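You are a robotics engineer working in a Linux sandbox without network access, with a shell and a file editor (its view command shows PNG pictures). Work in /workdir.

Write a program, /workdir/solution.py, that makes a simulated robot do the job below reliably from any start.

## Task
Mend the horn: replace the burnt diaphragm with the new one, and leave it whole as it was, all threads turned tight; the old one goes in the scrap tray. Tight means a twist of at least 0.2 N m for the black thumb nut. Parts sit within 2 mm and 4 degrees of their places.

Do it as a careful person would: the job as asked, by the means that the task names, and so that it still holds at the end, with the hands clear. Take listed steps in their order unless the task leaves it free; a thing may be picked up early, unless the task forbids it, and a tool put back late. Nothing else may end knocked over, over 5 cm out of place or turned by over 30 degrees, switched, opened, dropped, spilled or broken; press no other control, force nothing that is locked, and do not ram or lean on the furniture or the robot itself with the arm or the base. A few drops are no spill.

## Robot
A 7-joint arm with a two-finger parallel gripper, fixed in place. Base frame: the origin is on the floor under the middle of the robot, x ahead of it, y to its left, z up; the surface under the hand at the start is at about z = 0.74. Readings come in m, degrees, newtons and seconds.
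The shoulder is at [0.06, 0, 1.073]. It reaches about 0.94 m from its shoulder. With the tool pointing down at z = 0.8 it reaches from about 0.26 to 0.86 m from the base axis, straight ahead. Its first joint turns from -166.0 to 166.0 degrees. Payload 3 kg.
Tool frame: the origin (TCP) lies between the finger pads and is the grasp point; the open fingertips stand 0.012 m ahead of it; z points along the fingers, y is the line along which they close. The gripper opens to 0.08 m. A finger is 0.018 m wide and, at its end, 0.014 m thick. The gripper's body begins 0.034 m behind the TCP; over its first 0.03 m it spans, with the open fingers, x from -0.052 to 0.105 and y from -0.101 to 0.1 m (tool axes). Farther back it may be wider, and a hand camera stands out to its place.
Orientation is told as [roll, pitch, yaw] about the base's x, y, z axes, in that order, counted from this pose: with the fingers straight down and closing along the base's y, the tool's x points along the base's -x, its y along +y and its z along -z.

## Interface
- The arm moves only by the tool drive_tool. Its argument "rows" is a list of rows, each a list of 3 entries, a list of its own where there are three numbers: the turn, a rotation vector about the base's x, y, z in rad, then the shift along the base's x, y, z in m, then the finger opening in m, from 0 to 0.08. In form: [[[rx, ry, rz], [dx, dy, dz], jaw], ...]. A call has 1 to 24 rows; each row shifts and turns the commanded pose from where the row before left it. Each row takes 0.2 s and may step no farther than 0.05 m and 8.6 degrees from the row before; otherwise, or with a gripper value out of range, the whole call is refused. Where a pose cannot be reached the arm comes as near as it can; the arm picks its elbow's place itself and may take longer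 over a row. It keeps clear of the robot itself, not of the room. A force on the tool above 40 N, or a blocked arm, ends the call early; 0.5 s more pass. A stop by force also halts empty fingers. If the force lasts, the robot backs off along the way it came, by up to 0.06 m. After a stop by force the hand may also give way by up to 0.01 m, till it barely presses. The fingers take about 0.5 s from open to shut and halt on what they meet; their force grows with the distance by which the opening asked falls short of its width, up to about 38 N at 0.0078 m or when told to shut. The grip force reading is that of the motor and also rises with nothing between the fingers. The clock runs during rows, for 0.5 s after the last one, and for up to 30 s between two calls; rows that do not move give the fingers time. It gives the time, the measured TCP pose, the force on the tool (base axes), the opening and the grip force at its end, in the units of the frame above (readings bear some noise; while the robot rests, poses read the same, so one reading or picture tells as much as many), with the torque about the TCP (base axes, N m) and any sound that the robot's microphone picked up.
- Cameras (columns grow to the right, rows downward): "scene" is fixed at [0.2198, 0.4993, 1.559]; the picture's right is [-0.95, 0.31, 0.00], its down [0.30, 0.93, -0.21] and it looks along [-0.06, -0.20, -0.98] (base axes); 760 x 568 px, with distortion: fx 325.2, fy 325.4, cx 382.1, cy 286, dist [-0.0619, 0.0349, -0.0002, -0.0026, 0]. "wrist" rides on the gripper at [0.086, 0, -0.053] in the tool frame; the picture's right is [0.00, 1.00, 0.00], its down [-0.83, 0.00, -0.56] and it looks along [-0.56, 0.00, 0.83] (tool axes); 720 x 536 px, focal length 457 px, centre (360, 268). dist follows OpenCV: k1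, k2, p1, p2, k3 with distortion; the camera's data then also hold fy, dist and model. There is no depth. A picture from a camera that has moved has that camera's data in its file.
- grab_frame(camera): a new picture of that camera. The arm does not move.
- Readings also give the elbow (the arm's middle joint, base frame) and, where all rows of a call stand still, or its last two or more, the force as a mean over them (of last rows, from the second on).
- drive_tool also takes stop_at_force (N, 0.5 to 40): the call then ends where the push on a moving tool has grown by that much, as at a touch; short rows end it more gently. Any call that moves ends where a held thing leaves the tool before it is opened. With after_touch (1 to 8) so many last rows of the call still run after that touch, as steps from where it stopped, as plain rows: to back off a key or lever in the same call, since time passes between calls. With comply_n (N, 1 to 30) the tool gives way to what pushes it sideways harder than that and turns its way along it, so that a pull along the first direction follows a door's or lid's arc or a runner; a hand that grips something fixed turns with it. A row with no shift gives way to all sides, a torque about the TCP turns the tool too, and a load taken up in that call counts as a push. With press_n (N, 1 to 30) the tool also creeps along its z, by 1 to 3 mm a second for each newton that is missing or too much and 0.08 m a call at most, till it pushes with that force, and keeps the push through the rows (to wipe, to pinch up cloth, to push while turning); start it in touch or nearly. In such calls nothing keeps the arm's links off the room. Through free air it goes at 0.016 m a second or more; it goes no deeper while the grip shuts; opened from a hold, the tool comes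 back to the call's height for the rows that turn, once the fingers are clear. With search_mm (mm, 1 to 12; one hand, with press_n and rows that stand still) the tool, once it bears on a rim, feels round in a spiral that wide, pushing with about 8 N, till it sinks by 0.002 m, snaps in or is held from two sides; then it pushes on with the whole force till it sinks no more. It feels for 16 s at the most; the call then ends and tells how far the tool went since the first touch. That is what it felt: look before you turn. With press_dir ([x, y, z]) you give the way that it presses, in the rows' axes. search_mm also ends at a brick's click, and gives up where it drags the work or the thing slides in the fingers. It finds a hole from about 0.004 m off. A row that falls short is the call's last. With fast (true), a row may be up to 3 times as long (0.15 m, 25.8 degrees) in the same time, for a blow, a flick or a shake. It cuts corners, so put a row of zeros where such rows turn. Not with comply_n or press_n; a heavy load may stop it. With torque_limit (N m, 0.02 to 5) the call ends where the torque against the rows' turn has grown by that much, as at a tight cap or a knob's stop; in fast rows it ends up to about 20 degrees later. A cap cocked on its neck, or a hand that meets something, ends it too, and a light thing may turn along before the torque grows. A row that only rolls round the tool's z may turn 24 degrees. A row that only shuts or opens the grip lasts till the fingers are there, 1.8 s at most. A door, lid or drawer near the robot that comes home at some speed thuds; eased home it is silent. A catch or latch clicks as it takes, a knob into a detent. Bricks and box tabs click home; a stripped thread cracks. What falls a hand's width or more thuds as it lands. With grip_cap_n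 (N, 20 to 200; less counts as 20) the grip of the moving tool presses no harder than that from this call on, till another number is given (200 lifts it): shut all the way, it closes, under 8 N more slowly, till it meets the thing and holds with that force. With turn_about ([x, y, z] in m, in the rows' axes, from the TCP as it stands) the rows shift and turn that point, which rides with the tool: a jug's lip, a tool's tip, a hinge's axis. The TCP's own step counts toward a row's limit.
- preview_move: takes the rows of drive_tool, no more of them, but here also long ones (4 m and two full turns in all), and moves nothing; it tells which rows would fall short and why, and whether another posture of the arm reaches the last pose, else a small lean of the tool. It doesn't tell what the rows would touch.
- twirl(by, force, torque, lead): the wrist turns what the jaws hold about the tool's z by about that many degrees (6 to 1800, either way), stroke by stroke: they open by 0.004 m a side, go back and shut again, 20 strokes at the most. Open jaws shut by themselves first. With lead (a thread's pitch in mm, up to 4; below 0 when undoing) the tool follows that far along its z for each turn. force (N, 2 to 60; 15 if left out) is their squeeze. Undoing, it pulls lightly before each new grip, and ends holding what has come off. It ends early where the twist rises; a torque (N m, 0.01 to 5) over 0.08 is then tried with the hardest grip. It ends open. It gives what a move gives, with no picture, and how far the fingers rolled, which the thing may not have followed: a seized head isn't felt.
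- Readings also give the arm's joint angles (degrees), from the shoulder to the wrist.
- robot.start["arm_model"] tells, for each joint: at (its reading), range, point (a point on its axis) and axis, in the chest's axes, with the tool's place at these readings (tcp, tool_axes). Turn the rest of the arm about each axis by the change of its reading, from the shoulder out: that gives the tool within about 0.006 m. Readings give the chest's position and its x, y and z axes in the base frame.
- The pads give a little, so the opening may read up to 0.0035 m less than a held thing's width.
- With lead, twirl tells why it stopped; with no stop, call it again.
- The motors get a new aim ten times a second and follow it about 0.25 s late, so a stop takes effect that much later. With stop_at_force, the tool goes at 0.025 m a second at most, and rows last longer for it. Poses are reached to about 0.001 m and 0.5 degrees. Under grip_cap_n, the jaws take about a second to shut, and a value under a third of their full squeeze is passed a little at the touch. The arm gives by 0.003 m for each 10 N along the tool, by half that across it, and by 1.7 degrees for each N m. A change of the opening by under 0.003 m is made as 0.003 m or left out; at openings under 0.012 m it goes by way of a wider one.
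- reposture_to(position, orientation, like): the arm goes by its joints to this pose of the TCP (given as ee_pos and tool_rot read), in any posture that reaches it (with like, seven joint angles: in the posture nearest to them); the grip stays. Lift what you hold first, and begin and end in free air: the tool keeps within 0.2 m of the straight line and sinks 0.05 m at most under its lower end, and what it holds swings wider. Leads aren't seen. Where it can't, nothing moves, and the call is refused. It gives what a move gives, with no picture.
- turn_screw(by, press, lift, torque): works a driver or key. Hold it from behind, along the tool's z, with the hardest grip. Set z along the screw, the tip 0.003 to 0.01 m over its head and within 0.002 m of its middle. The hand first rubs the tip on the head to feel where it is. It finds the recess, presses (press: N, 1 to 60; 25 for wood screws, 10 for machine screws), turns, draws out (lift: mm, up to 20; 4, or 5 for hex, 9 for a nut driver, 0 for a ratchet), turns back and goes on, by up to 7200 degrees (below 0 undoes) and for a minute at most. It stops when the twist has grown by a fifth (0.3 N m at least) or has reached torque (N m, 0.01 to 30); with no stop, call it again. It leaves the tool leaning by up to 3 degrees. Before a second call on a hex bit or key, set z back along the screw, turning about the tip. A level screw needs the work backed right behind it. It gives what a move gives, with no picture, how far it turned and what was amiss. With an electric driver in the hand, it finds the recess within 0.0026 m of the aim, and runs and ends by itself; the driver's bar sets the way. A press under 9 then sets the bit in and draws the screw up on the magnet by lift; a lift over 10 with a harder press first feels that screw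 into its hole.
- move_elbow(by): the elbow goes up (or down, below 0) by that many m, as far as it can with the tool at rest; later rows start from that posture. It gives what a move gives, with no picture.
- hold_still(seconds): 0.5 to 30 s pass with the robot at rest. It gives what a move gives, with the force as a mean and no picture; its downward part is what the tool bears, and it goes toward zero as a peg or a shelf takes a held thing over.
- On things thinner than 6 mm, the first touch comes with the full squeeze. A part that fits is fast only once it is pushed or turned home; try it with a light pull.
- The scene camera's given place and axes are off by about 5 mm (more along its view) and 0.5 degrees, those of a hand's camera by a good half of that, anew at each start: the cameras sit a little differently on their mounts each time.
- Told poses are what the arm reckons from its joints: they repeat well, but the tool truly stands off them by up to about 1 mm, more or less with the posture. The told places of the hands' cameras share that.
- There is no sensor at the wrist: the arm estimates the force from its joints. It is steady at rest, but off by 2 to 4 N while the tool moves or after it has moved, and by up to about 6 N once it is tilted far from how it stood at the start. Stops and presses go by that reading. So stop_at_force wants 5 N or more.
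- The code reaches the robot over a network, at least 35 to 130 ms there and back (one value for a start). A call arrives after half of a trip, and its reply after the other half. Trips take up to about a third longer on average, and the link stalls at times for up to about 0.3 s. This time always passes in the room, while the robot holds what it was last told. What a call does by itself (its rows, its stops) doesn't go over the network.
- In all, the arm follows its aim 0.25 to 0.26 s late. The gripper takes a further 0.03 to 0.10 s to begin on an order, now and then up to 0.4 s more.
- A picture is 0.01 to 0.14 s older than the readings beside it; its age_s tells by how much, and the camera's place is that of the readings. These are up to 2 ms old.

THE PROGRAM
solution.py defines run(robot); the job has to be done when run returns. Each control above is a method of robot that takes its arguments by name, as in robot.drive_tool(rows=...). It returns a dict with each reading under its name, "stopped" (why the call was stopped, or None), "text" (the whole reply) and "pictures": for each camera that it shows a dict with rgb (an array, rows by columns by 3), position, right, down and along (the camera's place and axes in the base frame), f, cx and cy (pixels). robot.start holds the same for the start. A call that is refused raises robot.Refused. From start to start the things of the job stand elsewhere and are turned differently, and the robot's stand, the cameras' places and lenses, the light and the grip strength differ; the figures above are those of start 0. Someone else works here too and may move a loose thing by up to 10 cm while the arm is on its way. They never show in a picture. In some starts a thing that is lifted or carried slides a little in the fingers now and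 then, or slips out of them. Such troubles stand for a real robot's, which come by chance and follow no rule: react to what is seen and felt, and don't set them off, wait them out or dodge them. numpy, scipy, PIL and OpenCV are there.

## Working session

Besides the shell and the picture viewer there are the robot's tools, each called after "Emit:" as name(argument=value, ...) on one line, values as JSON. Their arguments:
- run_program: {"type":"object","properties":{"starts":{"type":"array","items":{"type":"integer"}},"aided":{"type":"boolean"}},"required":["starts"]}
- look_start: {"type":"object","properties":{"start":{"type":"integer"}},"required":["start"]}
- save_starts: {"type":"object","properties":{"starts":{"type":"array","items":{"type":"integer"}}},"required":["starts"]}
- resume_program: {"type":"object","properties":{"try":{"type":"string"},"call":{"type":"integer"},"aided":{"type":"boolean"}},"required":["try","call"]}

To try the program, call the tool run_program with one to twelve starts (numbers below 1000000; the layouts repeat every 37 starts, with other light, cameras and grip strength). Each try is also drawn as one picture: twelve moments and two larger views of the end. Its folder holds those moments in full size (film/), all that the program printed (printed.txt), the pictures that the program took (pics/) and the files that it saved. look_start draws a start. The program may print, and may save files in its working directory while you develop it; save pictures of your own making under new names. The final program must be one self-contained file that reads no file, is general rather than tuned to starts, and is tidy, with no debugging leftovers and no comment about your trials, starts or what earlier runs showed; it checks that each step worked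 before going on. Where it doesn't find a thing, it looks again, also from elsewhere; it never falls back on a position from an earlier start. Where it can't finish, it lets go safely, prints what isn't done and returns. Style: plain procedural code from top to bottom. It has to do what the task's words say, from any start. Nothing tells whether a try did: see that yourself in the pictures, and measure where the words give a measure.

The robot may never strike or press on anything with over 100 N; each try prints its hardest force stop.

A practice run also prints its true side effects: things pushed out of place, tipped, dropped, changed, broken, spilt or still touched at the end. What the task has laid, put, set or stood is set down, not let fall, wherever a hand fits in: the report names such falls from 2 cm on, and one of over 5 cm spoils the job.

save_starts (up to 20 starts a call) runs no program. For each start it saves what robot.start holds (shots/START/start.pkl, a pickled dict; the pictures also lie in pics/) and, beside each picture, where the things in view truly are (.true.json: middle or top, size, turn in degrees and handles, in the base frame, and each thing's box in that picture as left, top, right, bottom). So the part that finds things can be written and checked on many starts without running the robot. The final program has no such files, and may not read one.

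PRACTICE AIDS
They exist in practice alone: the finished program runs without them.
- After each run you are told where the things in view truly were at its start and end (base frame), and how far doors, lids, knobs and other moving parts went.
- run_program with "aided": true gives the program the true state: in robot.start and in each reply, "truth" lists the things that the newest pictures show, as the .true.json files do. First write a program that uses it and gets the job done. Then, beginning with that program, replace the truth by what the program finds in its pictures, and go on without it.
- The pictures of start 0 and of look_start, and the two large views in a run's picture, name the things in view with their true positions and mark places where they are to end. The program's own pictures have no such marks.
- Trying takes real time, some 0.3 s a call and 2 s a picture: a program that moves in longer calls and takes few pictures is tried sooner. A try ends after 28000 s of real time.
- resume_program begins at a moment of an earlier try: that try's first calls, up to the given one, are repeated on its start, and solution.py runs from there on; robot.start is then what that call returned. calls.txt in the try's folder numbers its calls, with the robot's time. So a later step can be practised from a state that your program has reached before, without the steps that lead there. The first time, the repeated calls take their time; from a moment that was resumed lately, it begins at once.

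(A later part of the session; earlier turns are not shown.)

```bash
cd /workdir; cat src/3_vision.py src/4_scene.py
```

```text
# ---------------------------------------------------------------- seeing

def make_view(picture):
    """A camera model with the picture's colours and edges."""
    left, _, right = np.linalg.svd(np.array([picture[k] for k in ("right", "down", "along")]).T)
    log = np.log(picture["rgb"].astype(np.float32) + 12)
    smooth = cv2.GaussianBlur(log, (0, 0), 1.0)
    return SimpleNamespace(
        eye=np.array(picture["position"], float), axes=left @ right, dist=picture.get("dist"),
        focal=np.array([picture["f"], picture.get("fy", picture["f"])]),
        centre=np.array([picture["cx"], picture["cy"]]) - 0.5, log=log,
        dx=cv2.Sobel(smooth, -1, 1, 0, scale=1 / 8), dy=cv2.Sobel(smooth, -1, 0, 1, scale=1 / 8),
        clear=np.ones(log.shape[:2], np.uint8))


def corrected(view, error):
    """The view with its camera shifted and turned by six small numbers, in its own axes."""
    return SimpleNamespace(**{**vars(view), "eye": view.eye + view.axes @ error[:3],
                              "axes": view.axes @ turn(error[3:])})


def project(view, points):
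    q = (points - view.eye) @ view.axes
    flat = q[..., :2] / np.maximum(q[..., 2:], 1e-3)
    if view.dist is not None:
        k1, k2, p1, p2, k3 = view.dist
        x, y = np.moveaxis(np.clip(flat, -1.6, 1.6), -1, 0)
        r2 = x * x + y * y
        gain = 1 + r2 * (k1 + r2 * (k2 + r2 * k3))
        flat = np.stack([x * gain + 2 * p1 * x * y + p2 * (r2 + 2 * x * x),
                         y * gain + p1 * (r2 + 2 * y * y) + 2 * p2 * x * y], -1)
    return np.clip(flat * view.focal + view.centre, -5000, 5000)


def sample(image, pixels):
    """The image's values at a list or a grid of pixels; zero outside of it."""
    if pixels.ndim == 2:
        return sample(image, pixels[None])[0]
    return cv2.remap(image, pixels.astype(np.float32), None, cv2.INTER_LINEAR)


def hidden_by(view, solids):
    """The view with what lies behind these convex sets of points masked out."""
    clear = view.clear.copy()
    for points in solids:
        cv2.fillConvexPoly(clear, cv2.convexHull(project(view, points).astype(np.int32)), 0)
    return SimpleNamespace(**{**vars(view), "clear": clear})


def rim(radius, z, count=32):
    a = np.linspace(0, 2 * np.pi, count, endpoint=False)
    return np.stack([radius * np.cos(a), radius * np.sin(a), np.full(count, z)], 1)


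def wrist_view():
    """A new picture from the hand, placed by the tool's pose, with the fingers masked out."""
    reading = S.robot.grab_frame(camera="wrist")
    if "ee_pos" in reading:
        take_reading(reading)
    picture = {**reading["pictures"]["wrist"], "position": S.pos + S.axes @ CAMERA}
    view = corrected(make_view(picture), S.camera)
    half = S.width / 2
    pad = [(half - 0.001, 0.014), (half + 0.016, 0.014), (half + 0.018, -0.011), (half - 0.001, -0.011)]
    link = [(half + 0.002, -0.008), (half + 0.018, -0.004), (half + 0.04, -0.034), (half + 0.012, -0.034)]
    fingers = [np.array([(x, side * y, z) for x in (-0.011, 0.011) for y, z in piece])
               for side in (-1, 1) for piece in (pad, link)]
    return hidden_by(view, [S.pos + points @ S.axes.T for points in fingers])


def past_held(view):
    """The view with the part in the hand masked out."""
    if S.held is None:
        return view
    pos, rot = S.pos + S.axes @ S.held_pos, S.axes @ S.held_rot
    radius, bottom, top = S.held.shape[0][2:5]
    points = np.vstack([rim(radius + 0.002, bottom - 0.002), rim(radius + 0.002, top + 0.002)])
    return hidden_by(view, [pos + points @ rot.T])


def outline(shape, eye):
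    """The points on a shape's edges that show from eye, with their tangents."""
    points, tangents = [], []
    for x, y, radius, bottom, top, edges in shape:
        for z in [z for edge, z in (("b", bottom), ("t", top)) if edge in edges]:
            ring = rim(radius, z, max(24, int(radius / 0.0003)))
            points.append(ring + [x, y, 0])
            tangents.append(np.cross(UP, ring) / radius)
        away = np.hypot(eye[0] - x, eye[1] - y)
        if "s" in edges and away > 1.2 * radius:
            levels = np.arange(bottom + 0.0015, top - 0.001, 0.0015)
            for side in (-1, 1):
                angle = azimuth(eye - [x, y, 0]) + side * np.arccos(radius / away)
                points.append([x, y, 0] + radius * heading(angle) + levels[:, None] * UP)
                tangents.append(np.tile(UP, (len(levels), 1)))
    points, tangents = np.vstack(points), np.vstack(tangents)
    ray = eye - points
    shows = np.ones(len(points), bool)
    for x, y, radius, bottom, top, _ in shape:
        if top > bottom:
            ends = (np.array([[bottom + 2e-4], [top - 2e-4]]) - points[:, 2]) / (ray[:, 2] + 1e-9)
            first, last = np.clip(np.sort(ends, axis=0), 0, 1)
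            off = points[:, :2] - [x, y]
            t = np.clip(-(off * ray[:, :2]).sum(1) / (ray[:, :2] ** 2).sum(1), first, last)
            miss = np.linalg.norm(off + t[:, None] * ray[:, :2], axis=1)
            shows &= (last <= first) | (miss > radius - 2e-4)
    return points[shows], tangents[shows]


def nearest_edges(view, pixels, normals, reach):
    """For each pixel, the best edge within reach along its normal, and how clear that edge is."""
    steps = np.arange(-reach - 1, reach + 1.01, 0.5)
    line = pixels[:, None] + steps[:, None] * normals[:, None]
    dx, dy = sample(view.dx, line), sample(view.dy, line)
    nx, ny = normals[:, None, :1], normals[:, None, 1:]
    across, along = ((dx * nx + dy * ny) ** 2).mean(2), ((dy * nx - dx * ny) ** 2).mean(2)
    clarity = np.maximum(across - along, 0) / (across + along + 0.02 ** 2)
    power = np.sqrt(across)
    peak = (power[:, 2:-2] >= power[:, 1:-3]) & (power[:, 2:-2] >= power[:, 3:-1])
    merit = peak * (clarity * power ** 0.3 * np.exp(-0.5 * (steps / reach) ** 2))[:, 2:-2]
    i, j = np.arange(len(pixels)), merit.argmax(1) + 2
    before, top, after = power[i, j - 2], power[i, j], power[i, j + 2]
    fine = np.clip(0.5 * (after - before) / np.maximum(2 * top - before - after, 1e-6), -0.5, 0.5)
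    return pixels + (steps[j] + fine)[:, None] * normals, clarity[i, j] * (merit.max(1) > 0)


def fit(views, shape, pos, rot, give, camera_give=0.0, pivot=0.0, reach=10):
    """Fit a shape's outline to pictures, starting from a pose.

    give tells how far the pose may be off: three shifts and three turns, in the shape's axes,
    about the point pivot over its underside. The score is the share of the outline that was seen.
    """
    give = np.concatenate([give, np.broadcast_to(camera_give, 6)])
    free = np.flatnonzero(give)

    def placed(x):
        new_rot = rot @ turn(x[3:6])
        return pos + rot @ (x[:3] + pivot * UP) - pivot * new_rot[:, 2], new_rot

    def misses(x, matches):
        p, r = placed(x)
        return np.concatenate([((project(corrected(view, x[6:]), p + points @ r.T) - edges) * normals).sum(1)
                               for view, points, normals, edges, _ in matches])

    x = np.zeros(12)
    for span in (reach, 0.6 * reach, 0.4 * reach, 3, 2, 2):
        span = max(2, round(span))
        p, r = placed(x)
        matches = []
        for view in views:
            moved = corrected(view, x[6:])
            points, tangents = outline(shape, (moved.eye - p) @ r)
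            pixels = project(moved, p + points @ r.T)
            step = project(moved, p + (points + 1e-4 * tangents) @ r.T) - pixels
            normals = step[:, ::-1] * [1, -1] / (np.linalg.norm(step, axis=1)[:, None] + 1e-9)
            seen = sample(view.clear, pixels) > 0
            if seen.sum() >= 20:
                matches.append((view, points[seen], normals[seen],
                                *nearest_edges(moved, pixels[seen], normals[seen], span)))
        if not matches:
            return SimpleNamespace(pos=pos, rot=rot, camera=np.zeros(6), score=0.0, count=0)
        clarity = np.concatenate([match[4] for match in matches])
        miss = misses(x, matches)
        slopes = np.stack([misses(x + 1e-3 * give * (np.arange(12) == i), matches) - miss for i in free], 1) / 1e-3
        change = np.zeros(len(free))
        for _ in range(6):
            weight = 0.3 * clarity / (1 + ((miss + slopes @ change) / (0.3 * span)) ** 2)
            change = np.linalg.solve(slopes.T @ (weight[:, None] * slopes) + np.eye(len(free)),
                                     -slopes.T @ (weight * miss) - x[free] / give[free])
        x[free] += change * give[free]
    p, r = placed(x)
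    score = np.mean(clarity * (np.abs(misses(x, matches)) < 1.5))
    return SimpleNamespace(pos=p, rot=r, camera=x[6:], score=float(score), count=len(clarity))


def level_grid(centre, span, cell):
    """A square of points round centre, at its height; rows run along y, columns along x."""
    steps = np.arange(-round(span / cell), round(span / cell) + 1) * cell
    x, y = np.meshgrid(steps, steps)
    return centre + np.stack([x, y, 0 * x], -1)


def from_above(view, grid):
    """The picture's log colours at the grid's points, and where it shows them."""
    pixels = project(view, grid)
    return sample(view.log, pixels), sample(view.clear, pixels) > 0


def circle_votes(view, grid, cell, radius):
    """How well a level circle round each of the grid's points lies on edges."""
    colours, seen = from_above(view, grid)
    colours = cv2.GaussianBlur(colours, (0, 0), 0.7)
    seen = ndimage.binary_erosion(seen, iterations=3)
    dx, dy = cv2.Sobel(colours, -1, 1, 0, scale=1 / 8), cv2.Sobel(colours, -1, 0, 1, scale=1 / 8)
    weight = seen / ((dx * dx + dy * dy).mean(2) + 0.025 ** 2)
    x, y, _ = np.moveaxis(level_grid(np.zeros(3), radius + 3 * cell, cell), -1, 0)
    ring = np.exp(-0.5 * ((np.hypot(x, y) - radius) / (0.7 * cell)) ** 2)
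    ring, angle = ring / ring.sum(), 2 * np.arctan2(y, x)
    return (cv2.filter2D((dx * dx - dy * dy).mean(2) * weight, -1, ring * np.cos(angle))
            + cv2.filter2D((2 * dx * dy).mean(2) * weight, -1, ring * np.sin(angle)))


def peaks(votes, gap, count):
    """The indices of the highest local maxima, best first."""
    found = np.argwhere((votes == ndimage.maximum_filter(votes, 2 * gap + 1)) & (votes > 0))
    return sorted(map(tuple, found), key=lambda index: -votes[index])[:count]


def likely_poses(views, shape, centre, span, cell, count):
    """Upright poses within span of centre where the shape's top rims lie on edges, best first."""
    grid = level_grid(centre, span + shape[0][2] + 4 * cell, cell)
    rims = [(x, y, radius, top) for x, y, radius, _, top, edges in shape if "t" in edges and radius > 2 * cell]
    votes = {(radius, z): sum(circle_votes(view, grid + z * UP, cell, radius) for view in views)
             for radius, z in {r[2:] for r in rims}}
    yaws = np.arange(0, 120 if any(r[0] for r in rims) else 1, 4) * DEG
    best, best_yaw = np.zeros(grid.shape[:2]), np.zeros(grid.shape[:2])
    for yaw in yaws:
        total = 0
        for x, y, radius, z in rims:
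            shift = np.round(turn(yaw * UP) @ [x, y, 0] / cell).astype(int)
            total = total + np.roll(votes[radius, z], (-shift[1], -shift[0]), (0, 1)) * radius ** 0.3
        best_yaw[total > best] = yaw
        best = np.maximum(best, total)
    best[apart(grid, centre) > span] = 0
    return [(grid[i], turn(best_yaw[i] * UP)) for i in peaks(best, round(0.012 / cell), count)]


def raised(shape, offset):
    return [(x + offset[0], y + offset[1], radius, bottom + offset[2], top + offset[2], edges)
            for x, y, radius, bottom, top, edges in shape]


# ---------------------------------------------------------------- the horn, the bench and the tray

def horn_shape():
    """The horn with what is mounted on it."""
    if S.cover.mounted:
        shape, stud_foot = BODY + raised([COVER[0][:5] + ("t",), COVER[1]], S.cover.seat), COVER_TOP
    else:
        middle = raised(RING, S.new.seat) if S.old.mounted or S.new.mounted else BOSS
        shape, stud_foot = BODY + PLATE_RIM + middle, PLATE
    for nut in S.nuts:
        stud = [(*nut.seat[:2], 0.003, stud_foot, STUD_TOP - 0.001, "ts")]
        shape = shape + (raised(NUT, nut.seat) if nut.mounted else stud)
    return shape


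def seat_of(part):
    return S.horn_pos + S.horn_rot @ part.seat


def like_turn(rot, near):
    """Of the three like turns of a thing with three studs or holes, the one nearest to near."""
    return rot @ turn(120 * DEG * np.round(wrap(azimuth(near[:, 0]) - azimuth(rot[:, 0])) / (120 * DEG)) * UP)


def search_horn(views, centre, span, cell, give):
    shape = horn_shape()
    fits = [fit(views, shape, pos, rot, give, pivot=COVER_TOP)
            for pos, rot in likely_poses(views, shape, centre, span, cell, 3)]
    return max([f for f in fits if f.score > 0.45 and f.count > 200], key=lambda f: f.score, default=None)


def see_horn(view):
    """Update the horn's pose from a close picture; if it has been moved, find it again."""
    give = [0.002, 0.002, 0.001, 0.2 * DEG, 0.2 * DEG, 2 * DEG]
    found = fit([past_held(view)], horn_shape(), S.horn_pos, S.horn_rot, give, pivot=COVER_TOP)
    note("  horn", found.score, found.count, (found.pos + COVER_TOP * found.rot[:, 2] - COVER_TOP * UP - S.horn_pos) * 1e3)
    moved = found.score < 0.45
    for side in (0, 50, -40):
        if found is not None and found.score >= 0.45:
            break
        view = look_at(S.horn_pos + 0.06 * UP, 0.36, bearing(S.horn_pos) + side * DEG)
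        found = search_horn([past_held(view)], S.horn_pos, 0.15, 0.0015, give)
    if found is None:
        raise Trouble("the horn is not to be seen")
    S.horn_pos = at_height(found.pos + COVER_TOP * found.rot[:, 2], S.bench)
    S.horn_rot = like_turn(turn(azimuth(found.rot[:, 0]) * UP), S.horn_rot)
    if moved:
        raise Trouble("the horn had to be looked for again")


def overview(angle):
    """A picture of the bench from high up, at this bearing."""
    travel(at_height(SHOULDER + 0.52 * heading(angle), S.bench + 0.39), angle, pitched(angle, 8 * DEG))
    return wrist_view()


def find_horn():
    """Look with the hand where the fixed camera suggests the horn, else all round."""
    scene = make_view(S.robot.start["pictures"]["scene"])
    guesses = likely_poses([scene], horn_shape(), at_height(SHOULDER, S.bench), 0.9, 0.003, 2)
    angles = [bearing(pos) for pos, _ in guesses] + [a * DEG for a in (50, 85, 15, -20, -55, -90)]
    for angle in angles:
        found = search_horn([overview(angle)], at_height(SHOULDER + 0.65 * heading(angle), S.bench),
                            0.35, 0.002, [0.005, 0.005, 0.01, 0, 0, 5 * DEG])
        if found is not None:
            S.horn_pos, S.horn_rot = at_height(found.pos, S.bench), found.rot
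            return
    raise Trouble("the horn was not found")


def calibrate():
    """Look at the horn from four sides and touch its peg: that gives its pose, the bench's height
    and how the hand's camera sits on its mount. Returns the pictures."""
    views, terms, places = [], [], []
    for side in (180, 100, 20, -60):
        view = look_at(S.horn_pos + 0.125 * UP, 0.17, bearing(S.horn_pos) + side * DEG)
        found = search_horn([view], S.horn_pos, 0.03, 0.0015, [0.01, 0.01, 0.01, 0, 0, 5 * DEG])
        note("  calibration view", found and found.score, found and found.pos)
        if found is not None:
            views.append(view)
            terms.append(np.hstack([np.eye(3)[:, :2], -view.axes]))
            places.append(found.pos)
            rot = found.rot
    if len(views) < 3:
        raise Trouble("the horn is not where it was seen")
    guess = np.linalg.lstsq(np.vstack(terms), np.concatenate(np.array(places) - S.bench * UP), rcond=None)[0]
    peg = at_height(guess, S.bench + PEG_TOP + FINGERTIP)
    travel(peg + 0.025 * UP, bearing(peg), jaw=0.0)
    if not feel_to(peg - 0.02 * UP) or abs(S.pos[2] - peg[2]) > 0.015:
        raise Trouble("the cover's peg was not felt")
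    higher = S.pos[2] - peg[2]
    S.bench += higher
    move(S.pos + 0.03 * UP)
    rough = np.concatenate([guess[2:] + higher * views[0].axes[2], np.zeros(3)])
    views = [corrected(view, rough) for view in views]
    found = fit(views, horn_shape(), at_height(guess, S.bench), rot, [0.003, 0.003, 0, 0, 0, 2 * DEG],
                [0.003] * 3 + [0.4 * DEG] * 3)
    note("calibrated", found.score, found.pos, (rough + found.camera) * 1e3)
    if found.score < 0.55:
        raise Trouble("the pictures of the horn do not agree")
    S.horn_pos, S.horn_rot, S.camera = found.pos, found.rot, S.camera + rough + found.camera
    return [corrected(view, found.camera) for view in views]


def past_horn(view):
    """The view with the horn and the part in the hand masked out."""
    flare = np.vstack([rim(0.092, 0), rim(0.06, 0.05)])
    body = np.vstack([rim(0.064, 0.02), rim(0.064, PEG_TOP)])
    return hidden_by(past_held(view), [S.horn_pos + flare, S.horn_pos + body])


def map_bench(views):
    """Mark where the bench is bare, and where paper or wood may stand up from it."""
    cell = 0.004
    grid = level_grid(S.horn_pos, 0.52, cell)
    ring = np.abs(apart(grid, S.horn_pos) - 0.13) < 0.035
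    layers = []
    for view in views:
        colours, seen = from_above(past_horn(view), grid)
        red, green, blue = np.moveaxis(cv2.GaussianBlur(colours, (0, 0), 0.8), -1, 0)
        layers.append((np.stack([green, red - blue, green - (red + blue) / 2], -1),
                       ndimage.binary_erosion(seen, iterations=2)))
    usual = np.median(np.vstack([tones[seen & ring] for tones, seen in layers]), axis=0)
    bare, paper, wood = np.zeros((3, *ring.shape), bool)
    for tones, seen in layers:
        light, warm, tint = np.moveaxis(tones - usual, -1, 0)
        plain = (np.abs(warm) < 0.055) & (np.abs(tint) < 0.04) & (np.hypot(*np.gradient(light)) < 0.06)
        labels, _ = ndimage.label(ndimage.binary_opening(seen & plain))
        bare |= np.isin(labels, labels[(ring | bare) & (labels > 0)])
        paper |= ndimage.binary_opening(seen & (light > 0.2) & (warm > 0.05) & (warm < 0.19))
        wood |= ndimage.binary_opening(seen & (light > 0.15) & (warm >= 0.19) & (tint > -0.04), iterations=2)
    S.grid, S.cell, S.bare = grid, cell, bare
    beside = ndimage.binary_dilation(bare, iterations=7) & ~ndimage.binary_dilation(bare)
    S.paper, S.wood = grid[paper & ~wood & beside][::3], grid[wood & beside][::3]


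def see_tray(view):
    """Update the tray's pose if the picture shows all of it."""
    grid = level_grid(at_height(S.horn_pos, S.bench), 0.5, 0.002)
    footprint = np.ones(grid.shape[:2], bool)
    for z in (0.0, TRAY_RIM):
        colours, seen = from_above(past_held(view), grid + z * UP)
        blue = ndimage.binary_opening(seen & (colours[..., 2] - colours[..., 0] > 0.45), iterations=2)
        labels, count = ndimage.label(blue)
        if count == 0:
            return False
        cells = np.argwhere(labels == np.bincount(labels[blue]).argmax())[:, ::-1]
        footprint &= cv2.fillConvexPoly(np.zeros(blue.shape, np.uint8), cv2.convexHull(cells.astype(np.int32)), 1) > 0
    if footprint.sum() < 100:
        return False
    centre, sides, angle = cv2.minAreaRect(grid[footprint][:, :2].astype(np.float32))
    note("  tray", np.array(centre), np.array(sides), angle)
    if np.abs(np.sort(sides)[::-1] - TRAY_SIZE).max() > 0.012:
        return False
    S.tray_pos, S.tray_yaw = at_height(centre, S.bench), (angle + 90 * (sides[1] > sides[0])) * DEG
    return True


def find_tray():
    for side in (0, 50, -50) if S.tray_pos is not None else ():
        yaw = bearing(S.tray_pos) + side * DEG
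        if see_tray(look_at(S.tray_pos + 0.08 * heading(yaw), 0.46, yaw)):
            return
    if not any(see_tray(overview(bearing(S.horn_pos) + side * DEG)) for side in (22, 0, 44, -22, -44)):
        raise Trouble("the scrap tray was not found")


def in_tray(point, margin=0.0):
    return S.tray_pos is not None and bool(np.all(
        np.abs(((point - S.tray_pos) @ turn(S.tray_yaw * UP))[:2]) < np.array(TRAY_SIZE) / 2 - margin))


# ---------------------------------------------------------------- room for the hand

def loose_parts(but):
    return [p for p in S.parts if p is not but and p is not S.held and not p.mounted and p.pos is not None]


def walls(points, height, step):
    return np.vstack([points + z * UP for z in np.arange(height, 0, -step)])


def obstacles(part):
    """Points on the known things round about, but for this part."""
    horn = [(0, 0, 0.088, 0, 0.008), (0, 0, 0.07, 0, 0.02), (0, 0, 0.058, 0, PLATE)]
    horn += [(x, y, 0.003, PLATE, STUD_TOP) for x, y in STUDS]
    horn += [c[:5] for p in S.parts if p.mounted and p is not part for c in raised(p.shape, p.seat)]
    solids = [(S.horn_pos, S.horn_rot, c) for c in horn]
    solids += [(p.pos, p.rot, c[:5]) for p in loose_parts(part) for c in p.shape]
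    points = [pos + walls(rim(radius, bottom, int(radius / 0.0015) + 6) + [x, y, 0], top - bottom, 0.01) @ rot.T
              for pos, rot, (x, y, radius, bottom, top) in solids if top > bottom]
    if S.tray_pos is not None:
        edge = rim(1, 0, 80)
        edge = edge / np.abs(edge).max(1, keepdims=True) * [TRAY_SIZE[0] / 2 - 0.003, TRAY_SIZE[1] / 2 - 0.003, 0]
        points.append(S.tray_pos + walls(edge, TRAY_RIM, 0.01) @ turn(S.tray_yaw * UP).T)
    return np.vstack(points)


def hand_boxes(opening):
    """The hand as boxes (low corner, high corner) in the tool frame; the fingers come last."""
    half = opening / 2
    return np.array([[(-0.052, -0.101, -0.13), (0.052, 0.101, -0.034)],
                     [(0.0, -0.05, -0.11), (0.106, 0.05, -0.034)],
                     [(-0.09, -0.05, -0.28), (0.05, 0.05, -0.11)],
                     [(-0.011, half + 0.005, -0.034), (0.011, half + 0.03, -0.012)],
                     [(-0.011, -half - 0.03, -0.034), (0.011, -half - 0.005, -0.012)],
                     [(-0.009, half, -0.034), (0.009, half + 0.014, FINGERTIP)],
                     [(-0.009, -half - 0.014, -0.034), (0.009, -half, FINGERTIP)]])


def gaps(points, boxes):
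    """Each box's distance from the nearest of the points; below zero if one is inside."""
    if len(points) == 0:
        return np.ones(len(boxes))
    out = np.maximum(boxes[:, None, 0] - points, points - boxes[:, None, 1])
    return (np.linalg.norm(np.maximum(out, 0), axis=2) + np.minimum(out.max(2), 0)).min(1)


def grip_point(part, base, yaw, pitch):
    """Where the TCP goes for a part that stands at base; a leaning hand takes it a little short."""
    height = part.grip - FINGERTIP * (1 - np.cos(pitch)) + 0.009 * abs(np.sin(pitch))
    return base + height * UP + 0.1 * part.width * np.clip(pitch / (10 * DEG), -1, 1) * heading(yaw)


def plan_hand(part, base, opening, pitches):
    """The yaw and pitch with which the hand has most room at a part that stands at base."""
    boxes = hand_boxes(opening)
    corners = np.array([(x, y, z) for box in boxes[:3] for x in box[:, 0] for y in box[:, 1] for z in box[:, 2]])
    sets = [obstacles(part), walls(S.paper, 0.16, 0.03), walls(S.wood, 0.095, 0.03)]
    sets = [p[(apart(p, base) < 0.3) & (p[:, 2] > base[2] + 0.003)] for p in sets]
    best = (np.inf, None, None)
    for pitch in sorted(pitches, key=abs):
        for side in np.arange(-80, 181, 10) * DEG:
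            yaw = bearing(base) + side
            pos, axes = grip_point(part, base, yaw, pitch), tool_axes(yaw, pitched(yaw, pitch))
            cost = 0.02 * abs(pitch) / DEG + 0.3 * (pitch != 0) + 0.03 * abs(side - 10 * DEG)
            over_bench = (pos + corners @ axes.T)[:, 2].min() - S.bench
            if cost > best[0] or spare_reach(pos, axes) < 0.005 or over_bench < 0.006:
                continue
            wrist, wrist_axes = wrist_frame(pos, axes)
            known, paper, wood = (np.append(gaps((p - pos) @ axes, boxes),
                                            gaps((p - wrist) @ wrist_axes, WRIST_AXLE) - WRIST_RADIUS) for p in sets)
            if known.min() > 0.001:
                cost += sum(weight * (np.maximum(1 - gap / 0.025, 0) ** 2).sum()
                            for weight, gap in ((1.0, known), (0.7, paper), (0.05, wood)))
                best = min(best, (cost, yaw, pitch), key=lambda option: option[0])
    return None if best[1] is None else best[1:]


def free_spot(part):
    """A bare place on the bench for a part, with room for the hand and away from the edges."""
    bare = S.bare.copy()
    for other in S.parts:
        for place in (other.spot, other.pos if other in loose_parts(part) else None):
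            if other is not part and place is not None:
                far = apart(place, SHOULDER) > 0.78
                bare &= apart(S.grid, place) > (0.17 if far else other.radius)
    room = ndimage.distance_transform_edt(bare) * S.cell - part.radius
    to_horn, to_robot = apart(S.grid, S.horn_pos), apart(S.grid, SHOULDER)
    merit = 3 * np.minimum(room, 0.05) + 2 * np.minimum(to_horn, 0.19) - 0.25 * to_horn
    merit[(room < 0.012) | (to_horn < 0.1 + part.radius) | (to_robot < 0.36) | (to_robot > 0.76)] = 0
    for tall in (S.paper, S.wood):
        for point in tall[::4]:
            merit[apart(S.grid, point) < 0.12] *= 0.9
    for index in peaks(merit, 3, 20):
        if plan_hand(part, at_height(S.grid[index], S.bench), part.opening, [0]) is not None:
            return at_height(S.grid[index], S.bench)
    raise Trouble(f"there is no free place for the {part.name}")
```

```bash
cd /workdir; cat src/5_parts.py src/6_main.py
```

```text
# ---------------------------------------------------------------- finding loose parts

def full_shape(part):
    return part.shape + HOLES if part is S.cover else part.shape


def support_heights(point):
    """The heights at which a part may rest over this point."""
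    if apart(point, S.horn_pos) < 0.06:
        return [S.bench + (COVER_TOP if S.cover.mounted else PLATE)]
    return [S.bench + TRAY_FLOOR * in_tray(point)]


def looks_like(part, view, pos, rot):
    """Whether the colours at this pose are the part's."""
    def colour(radius, z):
        pixels = project(view, pos + rim(radius, z) @ rot.T)
        seen = sample(view.clear, pixels) > 0
        return np.median(sample(view.log, pixels)[seen], axis=0) if seen.sum() > 10 else np.full(3, np.nan)

    if part in S.nuts:
        return colour(0.009, 0.008)[1] < colour(0.03, 0)[1]
    if part is S.cover:
        return abs(np.ptp(colour(0.03, 0.022))) < 0.4
    ring, dome = colour(0.024, 0.012), colour(0.012, 0.016)
    note("  ring colours", part.name, ring, dome)
    return ring[0] - ring[1] > 0.4


def see_part(part, view, span):
    """Update a loose part's pose if the picture shows it within span of where it was."""
    shape, view = full_shape(part), past_held(view)
    starts = likely_poses([view], shape, part.pos, span, 0.001 + span / 400, 6)
    best = None
    for pos, rot in [(part.pos, part.rot)] + starts:
        if pos is not part.pos:
            pos = at_height(pos, support_heights(pos)[0])
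        found = fit([view], shape, pos, rot, [0.003, 0.003, 0.0005, 0, 0, 3 * DEG * (part is S.cover)], reach=6)
        taken = any(apart(found.pos, other.pos) < other.radius for other in loose_parts(part) if other.shape is part.shape)
        note("  see", part.name, found.score, found.count, found.pos, taken)
        if found.score > 0.45 and found.count > 50 and not taken and looks_like(part, view, found.pos, found.rot):
            if best is None or found.score > best.score:
                best = found
            if found.score > 0.55 and apart(found.pos, part.pos) < 0.005:
                break
    if best is not None:
        part.pos, part.rot, part.lost = best.pos, like_turn(best.rot, part.rot), False
    return best is not None


def search_part(part):
    """Look for a loose part: first round where it was, then all over the bench."""
    part.lost = True
    if part.pos is not None:
        for side in (0, 70):
            view = look_at(part.pos, 0.36, bearing(part.pos) + side * DEG, 10 * DEG)
            if see_part(part, view, 0.2):
                return
    for side in (0, 22, -22, 44, -44):
        angle = bearing(S.horn_pos) + side * DEG
        part.pos, part.rot = at_height(SHOULDER + 0.63 * heading(angle), S.bench), np.eye(3)
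        if see_part(part, overview(angle), 0.35):
            return
    part.pos = None
    raise Trouble(f"the {part.name} was not found")


def see_held(view):
    """Update the pose of the part in the hand."""
    part = S.held
    pos, rot = S.pos + S.axes @ S.held_pos, S.axes @ S.held_rot
    give = [0.0015, 0.0015, 0.0015, 1.5 * DEG, 1.5 * DEG, 2 * DEG * (part is S.cover)]
    found = fit([view], full_shape(part), pos, rot, give, pivot=part.grip)
    note("  held", part.name, found.score, found.count, (S.axes.T @ (found.pos - S.pos)) * 1e3, S.axes.T @ found.rot[:, 2] / DEG, azimuth((rot.T @ found.rot)[:, 0]) / DEG)
    if found.score > 0.4:
        S.held_pos, S.held_rot = S.axes.T @ (found.pos - S.pos), S.axes.T @ found.rot


# ---------------------------------------------------------------- picking and placing

def hold(part, pos, rot):
    """Note that the shut fingers hold the part, which has this pose."""
    S.held, S.held_pos, S.held_rot = part, S.axes.T @ (pos - S.pos), S.axes.T @ rot
    S.held_pos[1] -= (S.held_pos + part.grip * S.held_rot[:, 2])[1]


def let_go():
    """Open a little, note where the part stays, and rise."""
    part, S.held = S.held, None
    part.pos = S.pos + S.axes @ S.held_pos
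    part.rot = turn(azimuth((S.axes @ S.held_rot)[:, 0]) * UP)
    set_jaw(part.width + 0.01)
    move(S.pos + 0.05 * UP)


def close_on(part, pos, yaw, lean):
    """Come down over a part with open fingers and shut them."""
    line_up(pos + (part.height - part.grip + FINGERTIP + 0.004) * UP, yaw, lean)
    if feel_to(pos, 8) and S.pos[2] > pos[2] + 0.002:
        raise Trouble(f"the fingers met something over the {part.name}")
    line_up(pos, yaw, lean)
    drive([row(jaw=part.width + 0.003), row(jaw=0.0), row(jaw=0.0)])
    if abs(S.width - part.width + 0.001) > 0.003:
        set_jaw(part.opening)
        raise Trouble(f"the fingers missed the {part.name}")


def pick_up(part):
    if part.lost:
        search_part(part)
    for _ in range(5):
        if part.mounted:
            part.pos, part.rot = seat_of(part), S.horn_rot
        plan = plan_hand(part, part.pos, part.opening, np.arange(-24, 37, 2) * DEG)
        if plan is None:
            raise Trouble(f"the hand cannot get at the {part.name}")
        yaw, pitch = plan
        note(" pick", part.name, part.pos, (yaw - bearing(part.pos)) / DEG, pitch / DEG)
        lean, before = pitched(yaw, pitch), part.pos
        travel(part.pos + (part.grip + 0.05) * UP, yaw, lean, part.opening)
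        raise_elbow()
        view = wrist_view()
        if part.mounted:
            see_horn(view)
            part.pos, part.rot = seat_of(part), S.horn_rot
        if not see_part(part, view, 0.02) and not part.mounted:
            search_part(part)
        elif apart(part.pos, before) < 0.008:
            break
    else:
        raise Trouble(f"the {part.name} does not stay where it was seen")
    close_on(part, grip_point(part, part.pos, yaw, pitch), yaw, lean)
    hold(part, part.pos, part.rot)
    start = S.pos
    if feel_to(start + (0.036 if part.mounted else 0.012) * UP, 15):
        move(start)
        let_go()
        raise Trouble(f"the {part.name} does not come free")
    part.mounted = False


def pose_to_put(base, yaw):
    """The tool's position and lean, at this yaw, that hold the part upright at base."""
    lean = swing(tool_axes(yaw, NO_LEAN) @ S.held_rot[:, 2], UP)
    return base - tool_axes(yaw, lean) @ S.held_pos, lean


def carry_over(base, yaw):
    """Bring the part in the hand over a place and see how it sits in the fingers."""
    pos, lean = pose_to_put(base, yaw)
    travel(pos + 0.05 * UP, yaw, lean)
    raise_elbow()
    view = wrist_view()
    see_held(view)
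    return view


def set_down(base):
    """Set the part in the hand down on the bench or in the tray."""
    part = S.held
    pitch = np.arctan2(S.held_rot[0, 2], -S.held_rot[2, 2])
    plan = plan_hand(part, base, part.width + 0.01, [pitch])
    if plan is None:
        raise Trouble(f"the hand has no room to set the {part.name} down")
    yaw = plan[0]
    note(" set down", part.name, base, (yaw - bearing(base)) / DEG, pitch / DEG)
    carry_over(base, yaw)
    pos, lean = pose_to_put(base, yaw)
    move(pos + 0.025 * UP, yaw, lean)
    touched = feel_to(pos - 0.008 * UP)
    note("  touch", touched, (S.pos - pos) * 1e3)
    if not touched or S.pos[2] > pos[2] + 0.007:
        S.bare &= apart(S.grid, base) > part.radius
        part.spot = None
        raise Trouble(f"the {part.name} did not come to rest on its place")
    let_go()
    part.pos[2] = base[2]
    if not see_part(part, wrist_view(), 0.02):
        raise Trouble(f"the {part.name} is not where it was set down")


def park(part):
    """Take a part to a free place on the bench."""
    if S.held is not part:
        pick_up(part)
    part.spot = free_spot(part)
    set_down(part.spot)


def scrap(part):
    """Lay a part in the scrap tray."""
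    if S.held is not part:
        pick_up(part)
    find_tray()
    set_down(S.tray_pos + TRAY_FLOOR * UP)
    find_tray()
    if not in_tray(part.pos, part.radius):
        raise Trouble(f"the {part.name} is not in the tray")


def take_upright(part):
    """Have a part in the hand with its axis along the tool's, by a second grip if need be."""
    if S.held is not part:
        pick_up(part)
    if -S.held_rot[2, 2] < np.cos(3 * DEG):
        park(part)
        pick_up(part)


def slide_home(pos, slack):
    """Lower the part in the hand to pos, feeling for the way in if it bears on a rim."""
    feel_to(pos - 0.003 * UP)
    note("  first touch", (S.pos - pos) * 1e3)
    if S.pos[2] > pos[2] + slack:
        drive([row()] * 24, press_n=8, search_mm=4)
        note("searched", (S.pos - pos) * 1e3)
    if S.pos[2] > pos[2] + slack:
        raise Trouble(f"the {S.held.name} does not go on")


def mount(part):
    """Put the new diaphragm on its boss, or the cover over the studs."""
    take_upright(part)

    def yaw_to_fit():
        seat, horn_yaw = seat_of(part), azimuth(S.horn_rot[:, 0])
        if part is not S.cover:
            return bearing(seat) + wrap(horn_yaw - bearing(seat), 60 * DEG)
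        side = wrap(horn_yaw - azimuth((DOWN @ S.held_rot)[:, 0]) - bearing(seat) - 45 * DEG)
        return bearing(seat) + 45 * DEG + (side if abs(side) < 130 * DEG else wrap(side, 120 * DEG))

    see_horn(carry_over(seat_of(part) + 0.012 * UP, yaw_to_fit()))
    yaw = S.yaw + wrap(yaw_to_fit() - S.yaw, 60 * DEG)
    pos, lean = pose_to_put(seat_of(part), yaw)
    line_up(pos + (STUD_TOP - PLATE + 0.003 if part is S.cover else 0.011) * UP, yaw, lean)
    slide_home(pos, 0.002)
    let_go()
    view = wrist_view()
    found = fit([view], part.shape, seat_of(part), np.eye(3), [0.002, 0.002, 0.002, 2 * DEG, 2 * DEG, 0])
    note("mounted", part.name, found.score, (found.pos - seat_of(part)) * 1e3, found.rot[:, 2] / DEG)
    if found.score < 0.4 or np.linalg.norm(found.pos - seat_of(part)) > 0.002 or found.rot[2, 2] < np.cos(2.5 * DEG):
        raise Trouble(f"the {part.name} does not sit on its place")
    part.mounted, part.spot = True, None


# ---------------------------------------------------------------- threads

def wind(way, lean, angle=180, jaw=0.0, step=22.5):
    """Rows that roll the tool about its own axis; way 1 undoes and -1 does up."""
    return [row(-tool_axes(0, lean)[:, 2] * way * step * DEG, jaw=jaw)] * round(angle / step)


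def stroke(way, lean, rise, new_grip=True):
    """Turn the nut half a turn, after taking a new grip that much higher."""
    rows = [row(shift=rise * UP)]
    if new_grip:
        rows += [row(jaw=0.036)] + wind(-way, lean, jaw=0.036) + [row(jaw=0.029), row(jaw=0.0)]
    stopped = drive(rows + wind(way, lean) + [row(jaw=0.0)])
    if stopped or not 0.021 < S.width < 0.028:
        raise Trouble(f"the nut could not be turned: {stopped}")


def comes_along(pull):
    """Pull on the nut lightly; it follows if it is not on its thread."""
    before = S.pos[2]
    drive([row(shift=pull * UP), row()])
    note("  pull", (S.pos[2] - before) * 1e3)
    return S.pos[2] - before > pull / 2


def grip_on_stud(nut, side):
    """Grip a nut that is on its stud; returns the tool's lean."""
    pos = seat_of(nut) + nut.grip * UP
    yaw, lean = bearing(pos) + side * DEG, lean_to_reach(pos)
    travel(pos + 0.05 * UP, yaw, lean, nut.opening)
    raise_elbow()
    see_horn(wrist_view())
    close_on(nut, seat_of(nut) + nut.grip * UP, yaw, lean)
    return lean


def take_off(nut):
    """Undo a nut and park it."""
    if nut.mounted:
        lean = grip_on_stud(nut, -45)
        rise = 0.0
        for nut.strokes in range(1, 25):
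            stroke(1, lean, rise, nut.strokes > 1)
            if comes_along(0.003):
                break
            rise = THREAD_PITCH / 2 * (nut.strokes < 14) - 0.003
        else:
            raise Trouble("a nut does not come off its thread")
        note("off after", nut.strokes)
        nut.mounted = False
        hold(nut, S.pos + nut.grip * S.axes[:, 2], S.axes @ DOWN)
        if feel_to(S.pos + 0.012 * UP, 15):
            raise Trouble("a nut catches on its stud")
    park(nut)


def start_thread(nut):
    """Set a nut on its stud and turn it until the thread holds it; returns the tool's lean."""
    take_upright(nut)
    top = seat_of(nut) + (STUD_TOP - COVER_TOP) * UP
    yaw, lean = bearing(top) + 135 * DEG, lean_to_reach(top + nut.grip * UP)
    travel(top + (nut.grip + 0.04) * UP, yaw, lean)
    raise_elbow()
    view = wrist_view()
    see_held(view)
    see_horn(view)
    pos = seat_of(nut) + (STUD_TOP - COVER_TOP) * UP - tool_axes(yaw, lean) @ S.held_pos
    line_up(pos + 0.004 * UP, yaw, lean)
    slide_home(pos - 0.003 * UP, 0.0015)
    rise = -0.0012
    for count in range(5):
        stroke(-1, lean, rise, count > 0)
        if not comes_along(0.003):
            S.held, nut.mounted, nut.spot = None, True, None
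            return lean
        rise = -0.003
    raise Trouble("a nut does not take its thread")


def put_on(nut):
    """Screw a nut down and turn it tight."""
    if nut.mounted:
        lean = grip_on_stud(nut, 135)
    else:
        lean = start_thread(nut)
        rise = 0.0012 - 0.003
        for _ in range(nut.strokes - 3):
            stroke(-1, lean, rise - THREAD_PITCH / 2)
            rise = 0.0
        drive([row(jaw=0.036)] + wind(1, lean, jaw=0.036))
    for _ in range(4):
        reading = take_reading(S.robot.twirl(by=720, lead=THREAD_PITCH * 1000, force=20, torque=0.3))
        note("twirl", reading.get("fingers rolled"), reading)
        S.jaw = S.width
        if "torque asked" in (reading["stopped"] or ""):
            break
    else:
        raise Trouble("a nut does not get tight")
    move(S.pos + 0.05 * UP, jaw=nut.opening)
    lean = grip_on_stud(nut, 45)
    for _ in range(6):
        drive(wind(-1, lean, 6, step=2) + [row()] * 2)
        note("  tighten", S.reading["ft_torque"][2])
    set_jaw(nut.opening)
    move(S.pos + 0.05 * UP)
    found = fit([wrist_view()], NUT, seat_of(nut), np.eye(3), [0.0003, 0.0003, 0.003, 0, 0, 0])
    note("nut down", found.score, (found.pos - seat_of(nut)) * 1e3)
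    if found.pos[2] > seat_of(nut)[2] + 0.002:
        raise Trouble("a nut is not all the way down")


# ---------------------------------------------------------------- the job

def survey():
    """Find the horn, the bare bench, the tray and the new diaphragm."""
    set_jaw(0.0)
    find_horn()
    close_views = calibrate()
    wide_views = [overview(bearing(S.horn_pos) + side * DEG) for side in (-22, 2, 26)]
    map_bench(wide_views + close_views)
    if not any(see_tray(view) for view in wide_views[::-1]):
        find_tray()
    S.new.pos = S.horn_pos
    if not any(see_part(S.new, view, 0.45) for view in wide_views):
        S.new.pos = None
        search_part(S.new)
    S.cover.spot = free_spot(S.cover)
    note("survey", S.tray_pos, S.new.pos, S.cover.spot)


def back_off():
    """After a step went wrong: free the fingers of anything fixed, and rise."""
    if S.held is None and S.jaw == 0.0 and S.width > 0.005:
        set_jaw(min(S.width + 0.01, 0.08))
    move(at_height(S.pos, max(S.pos[2], S.bench + TRAVEL)))


def attempt(step, *arguments):
    """Do a step, beginning it anew when something goes wrong."""
    for tries_left in range(5, -1, -1):
        try:
            if tries_left < 5:
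                back_off()
            return step(*arguments)
        except (Trouble, S.robot.Refused) as trouble:
            print(f"{trouble}")
            note(" TROUBLE", trouble)
            if tries_left == 0:
                raise


def withdraw():
    """Set down whatever is in the hand and take the hand away."""
    back_off()
    if S.held is not None:
        park(S.held)
    move(at_height(S.pos, max(S.pos[2], S.bench + 0.3)))


def run(robot):
    vars(S).update(robot=robot, held=None, camera=np.zeros(6), bench=0.74, jaw=0.08, tray_pos=None)
    S.nuts = [new_part("thumb nut", NUT, 0.026, 0.016, 0.015, 0.04, (x, y, COVER_TOP)) for x, y in STUDS]
    S.cover = new_part("cover", COVER, 0.017, 0.044, 0.037, 0.04, (0, 0, PLATE))
    S.old = new_part("burnt diaphragm", RING, 0.058, 0.018, 0.014, 0.076, (0, 0, PLATE))
    S.new = new_part("new diaphragm", RING, 0.058, 0.018, 0.014, 0.076, (0, 0, PLATE))
    S.new.mounted = False
    S.parts = S.nuts + [S.cover, S.old, S.new]
    take_reading(robot.start)
    hook(robot)

    steps = [("look the bench over", survey)]
    steps += [(f"undo nut {i + 1}", take_off, nut) for i, nut in enumerate(S.nuts)]
    steps += [("lift the cover off", park, S.cover), ("scrap the burnt diaphragm", scrap, S.old),
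              ("seat the new diaphragm", mount, S.new), ("put the cover back", mount, S.cover)]
    steps += [(f"tighten nut {i + 1}", put_on, nut) for i, nut in enumerate(S.nuts)]
    try:
        while steps:
            note("==", steps[0][0], S.reading["time"])
            attempt(*steps[0][1:])
            steps.pop(0)
        print("The horn is mended.")
    except (Trouble, robot.Refused):
        print("Not done: " + "; ".join(step[0] for step in steps) + ".")
    try:
        attempt(withdraw)
    except (Trouble, robot.Refused):
        print("The hand could not be taken clear.")
```

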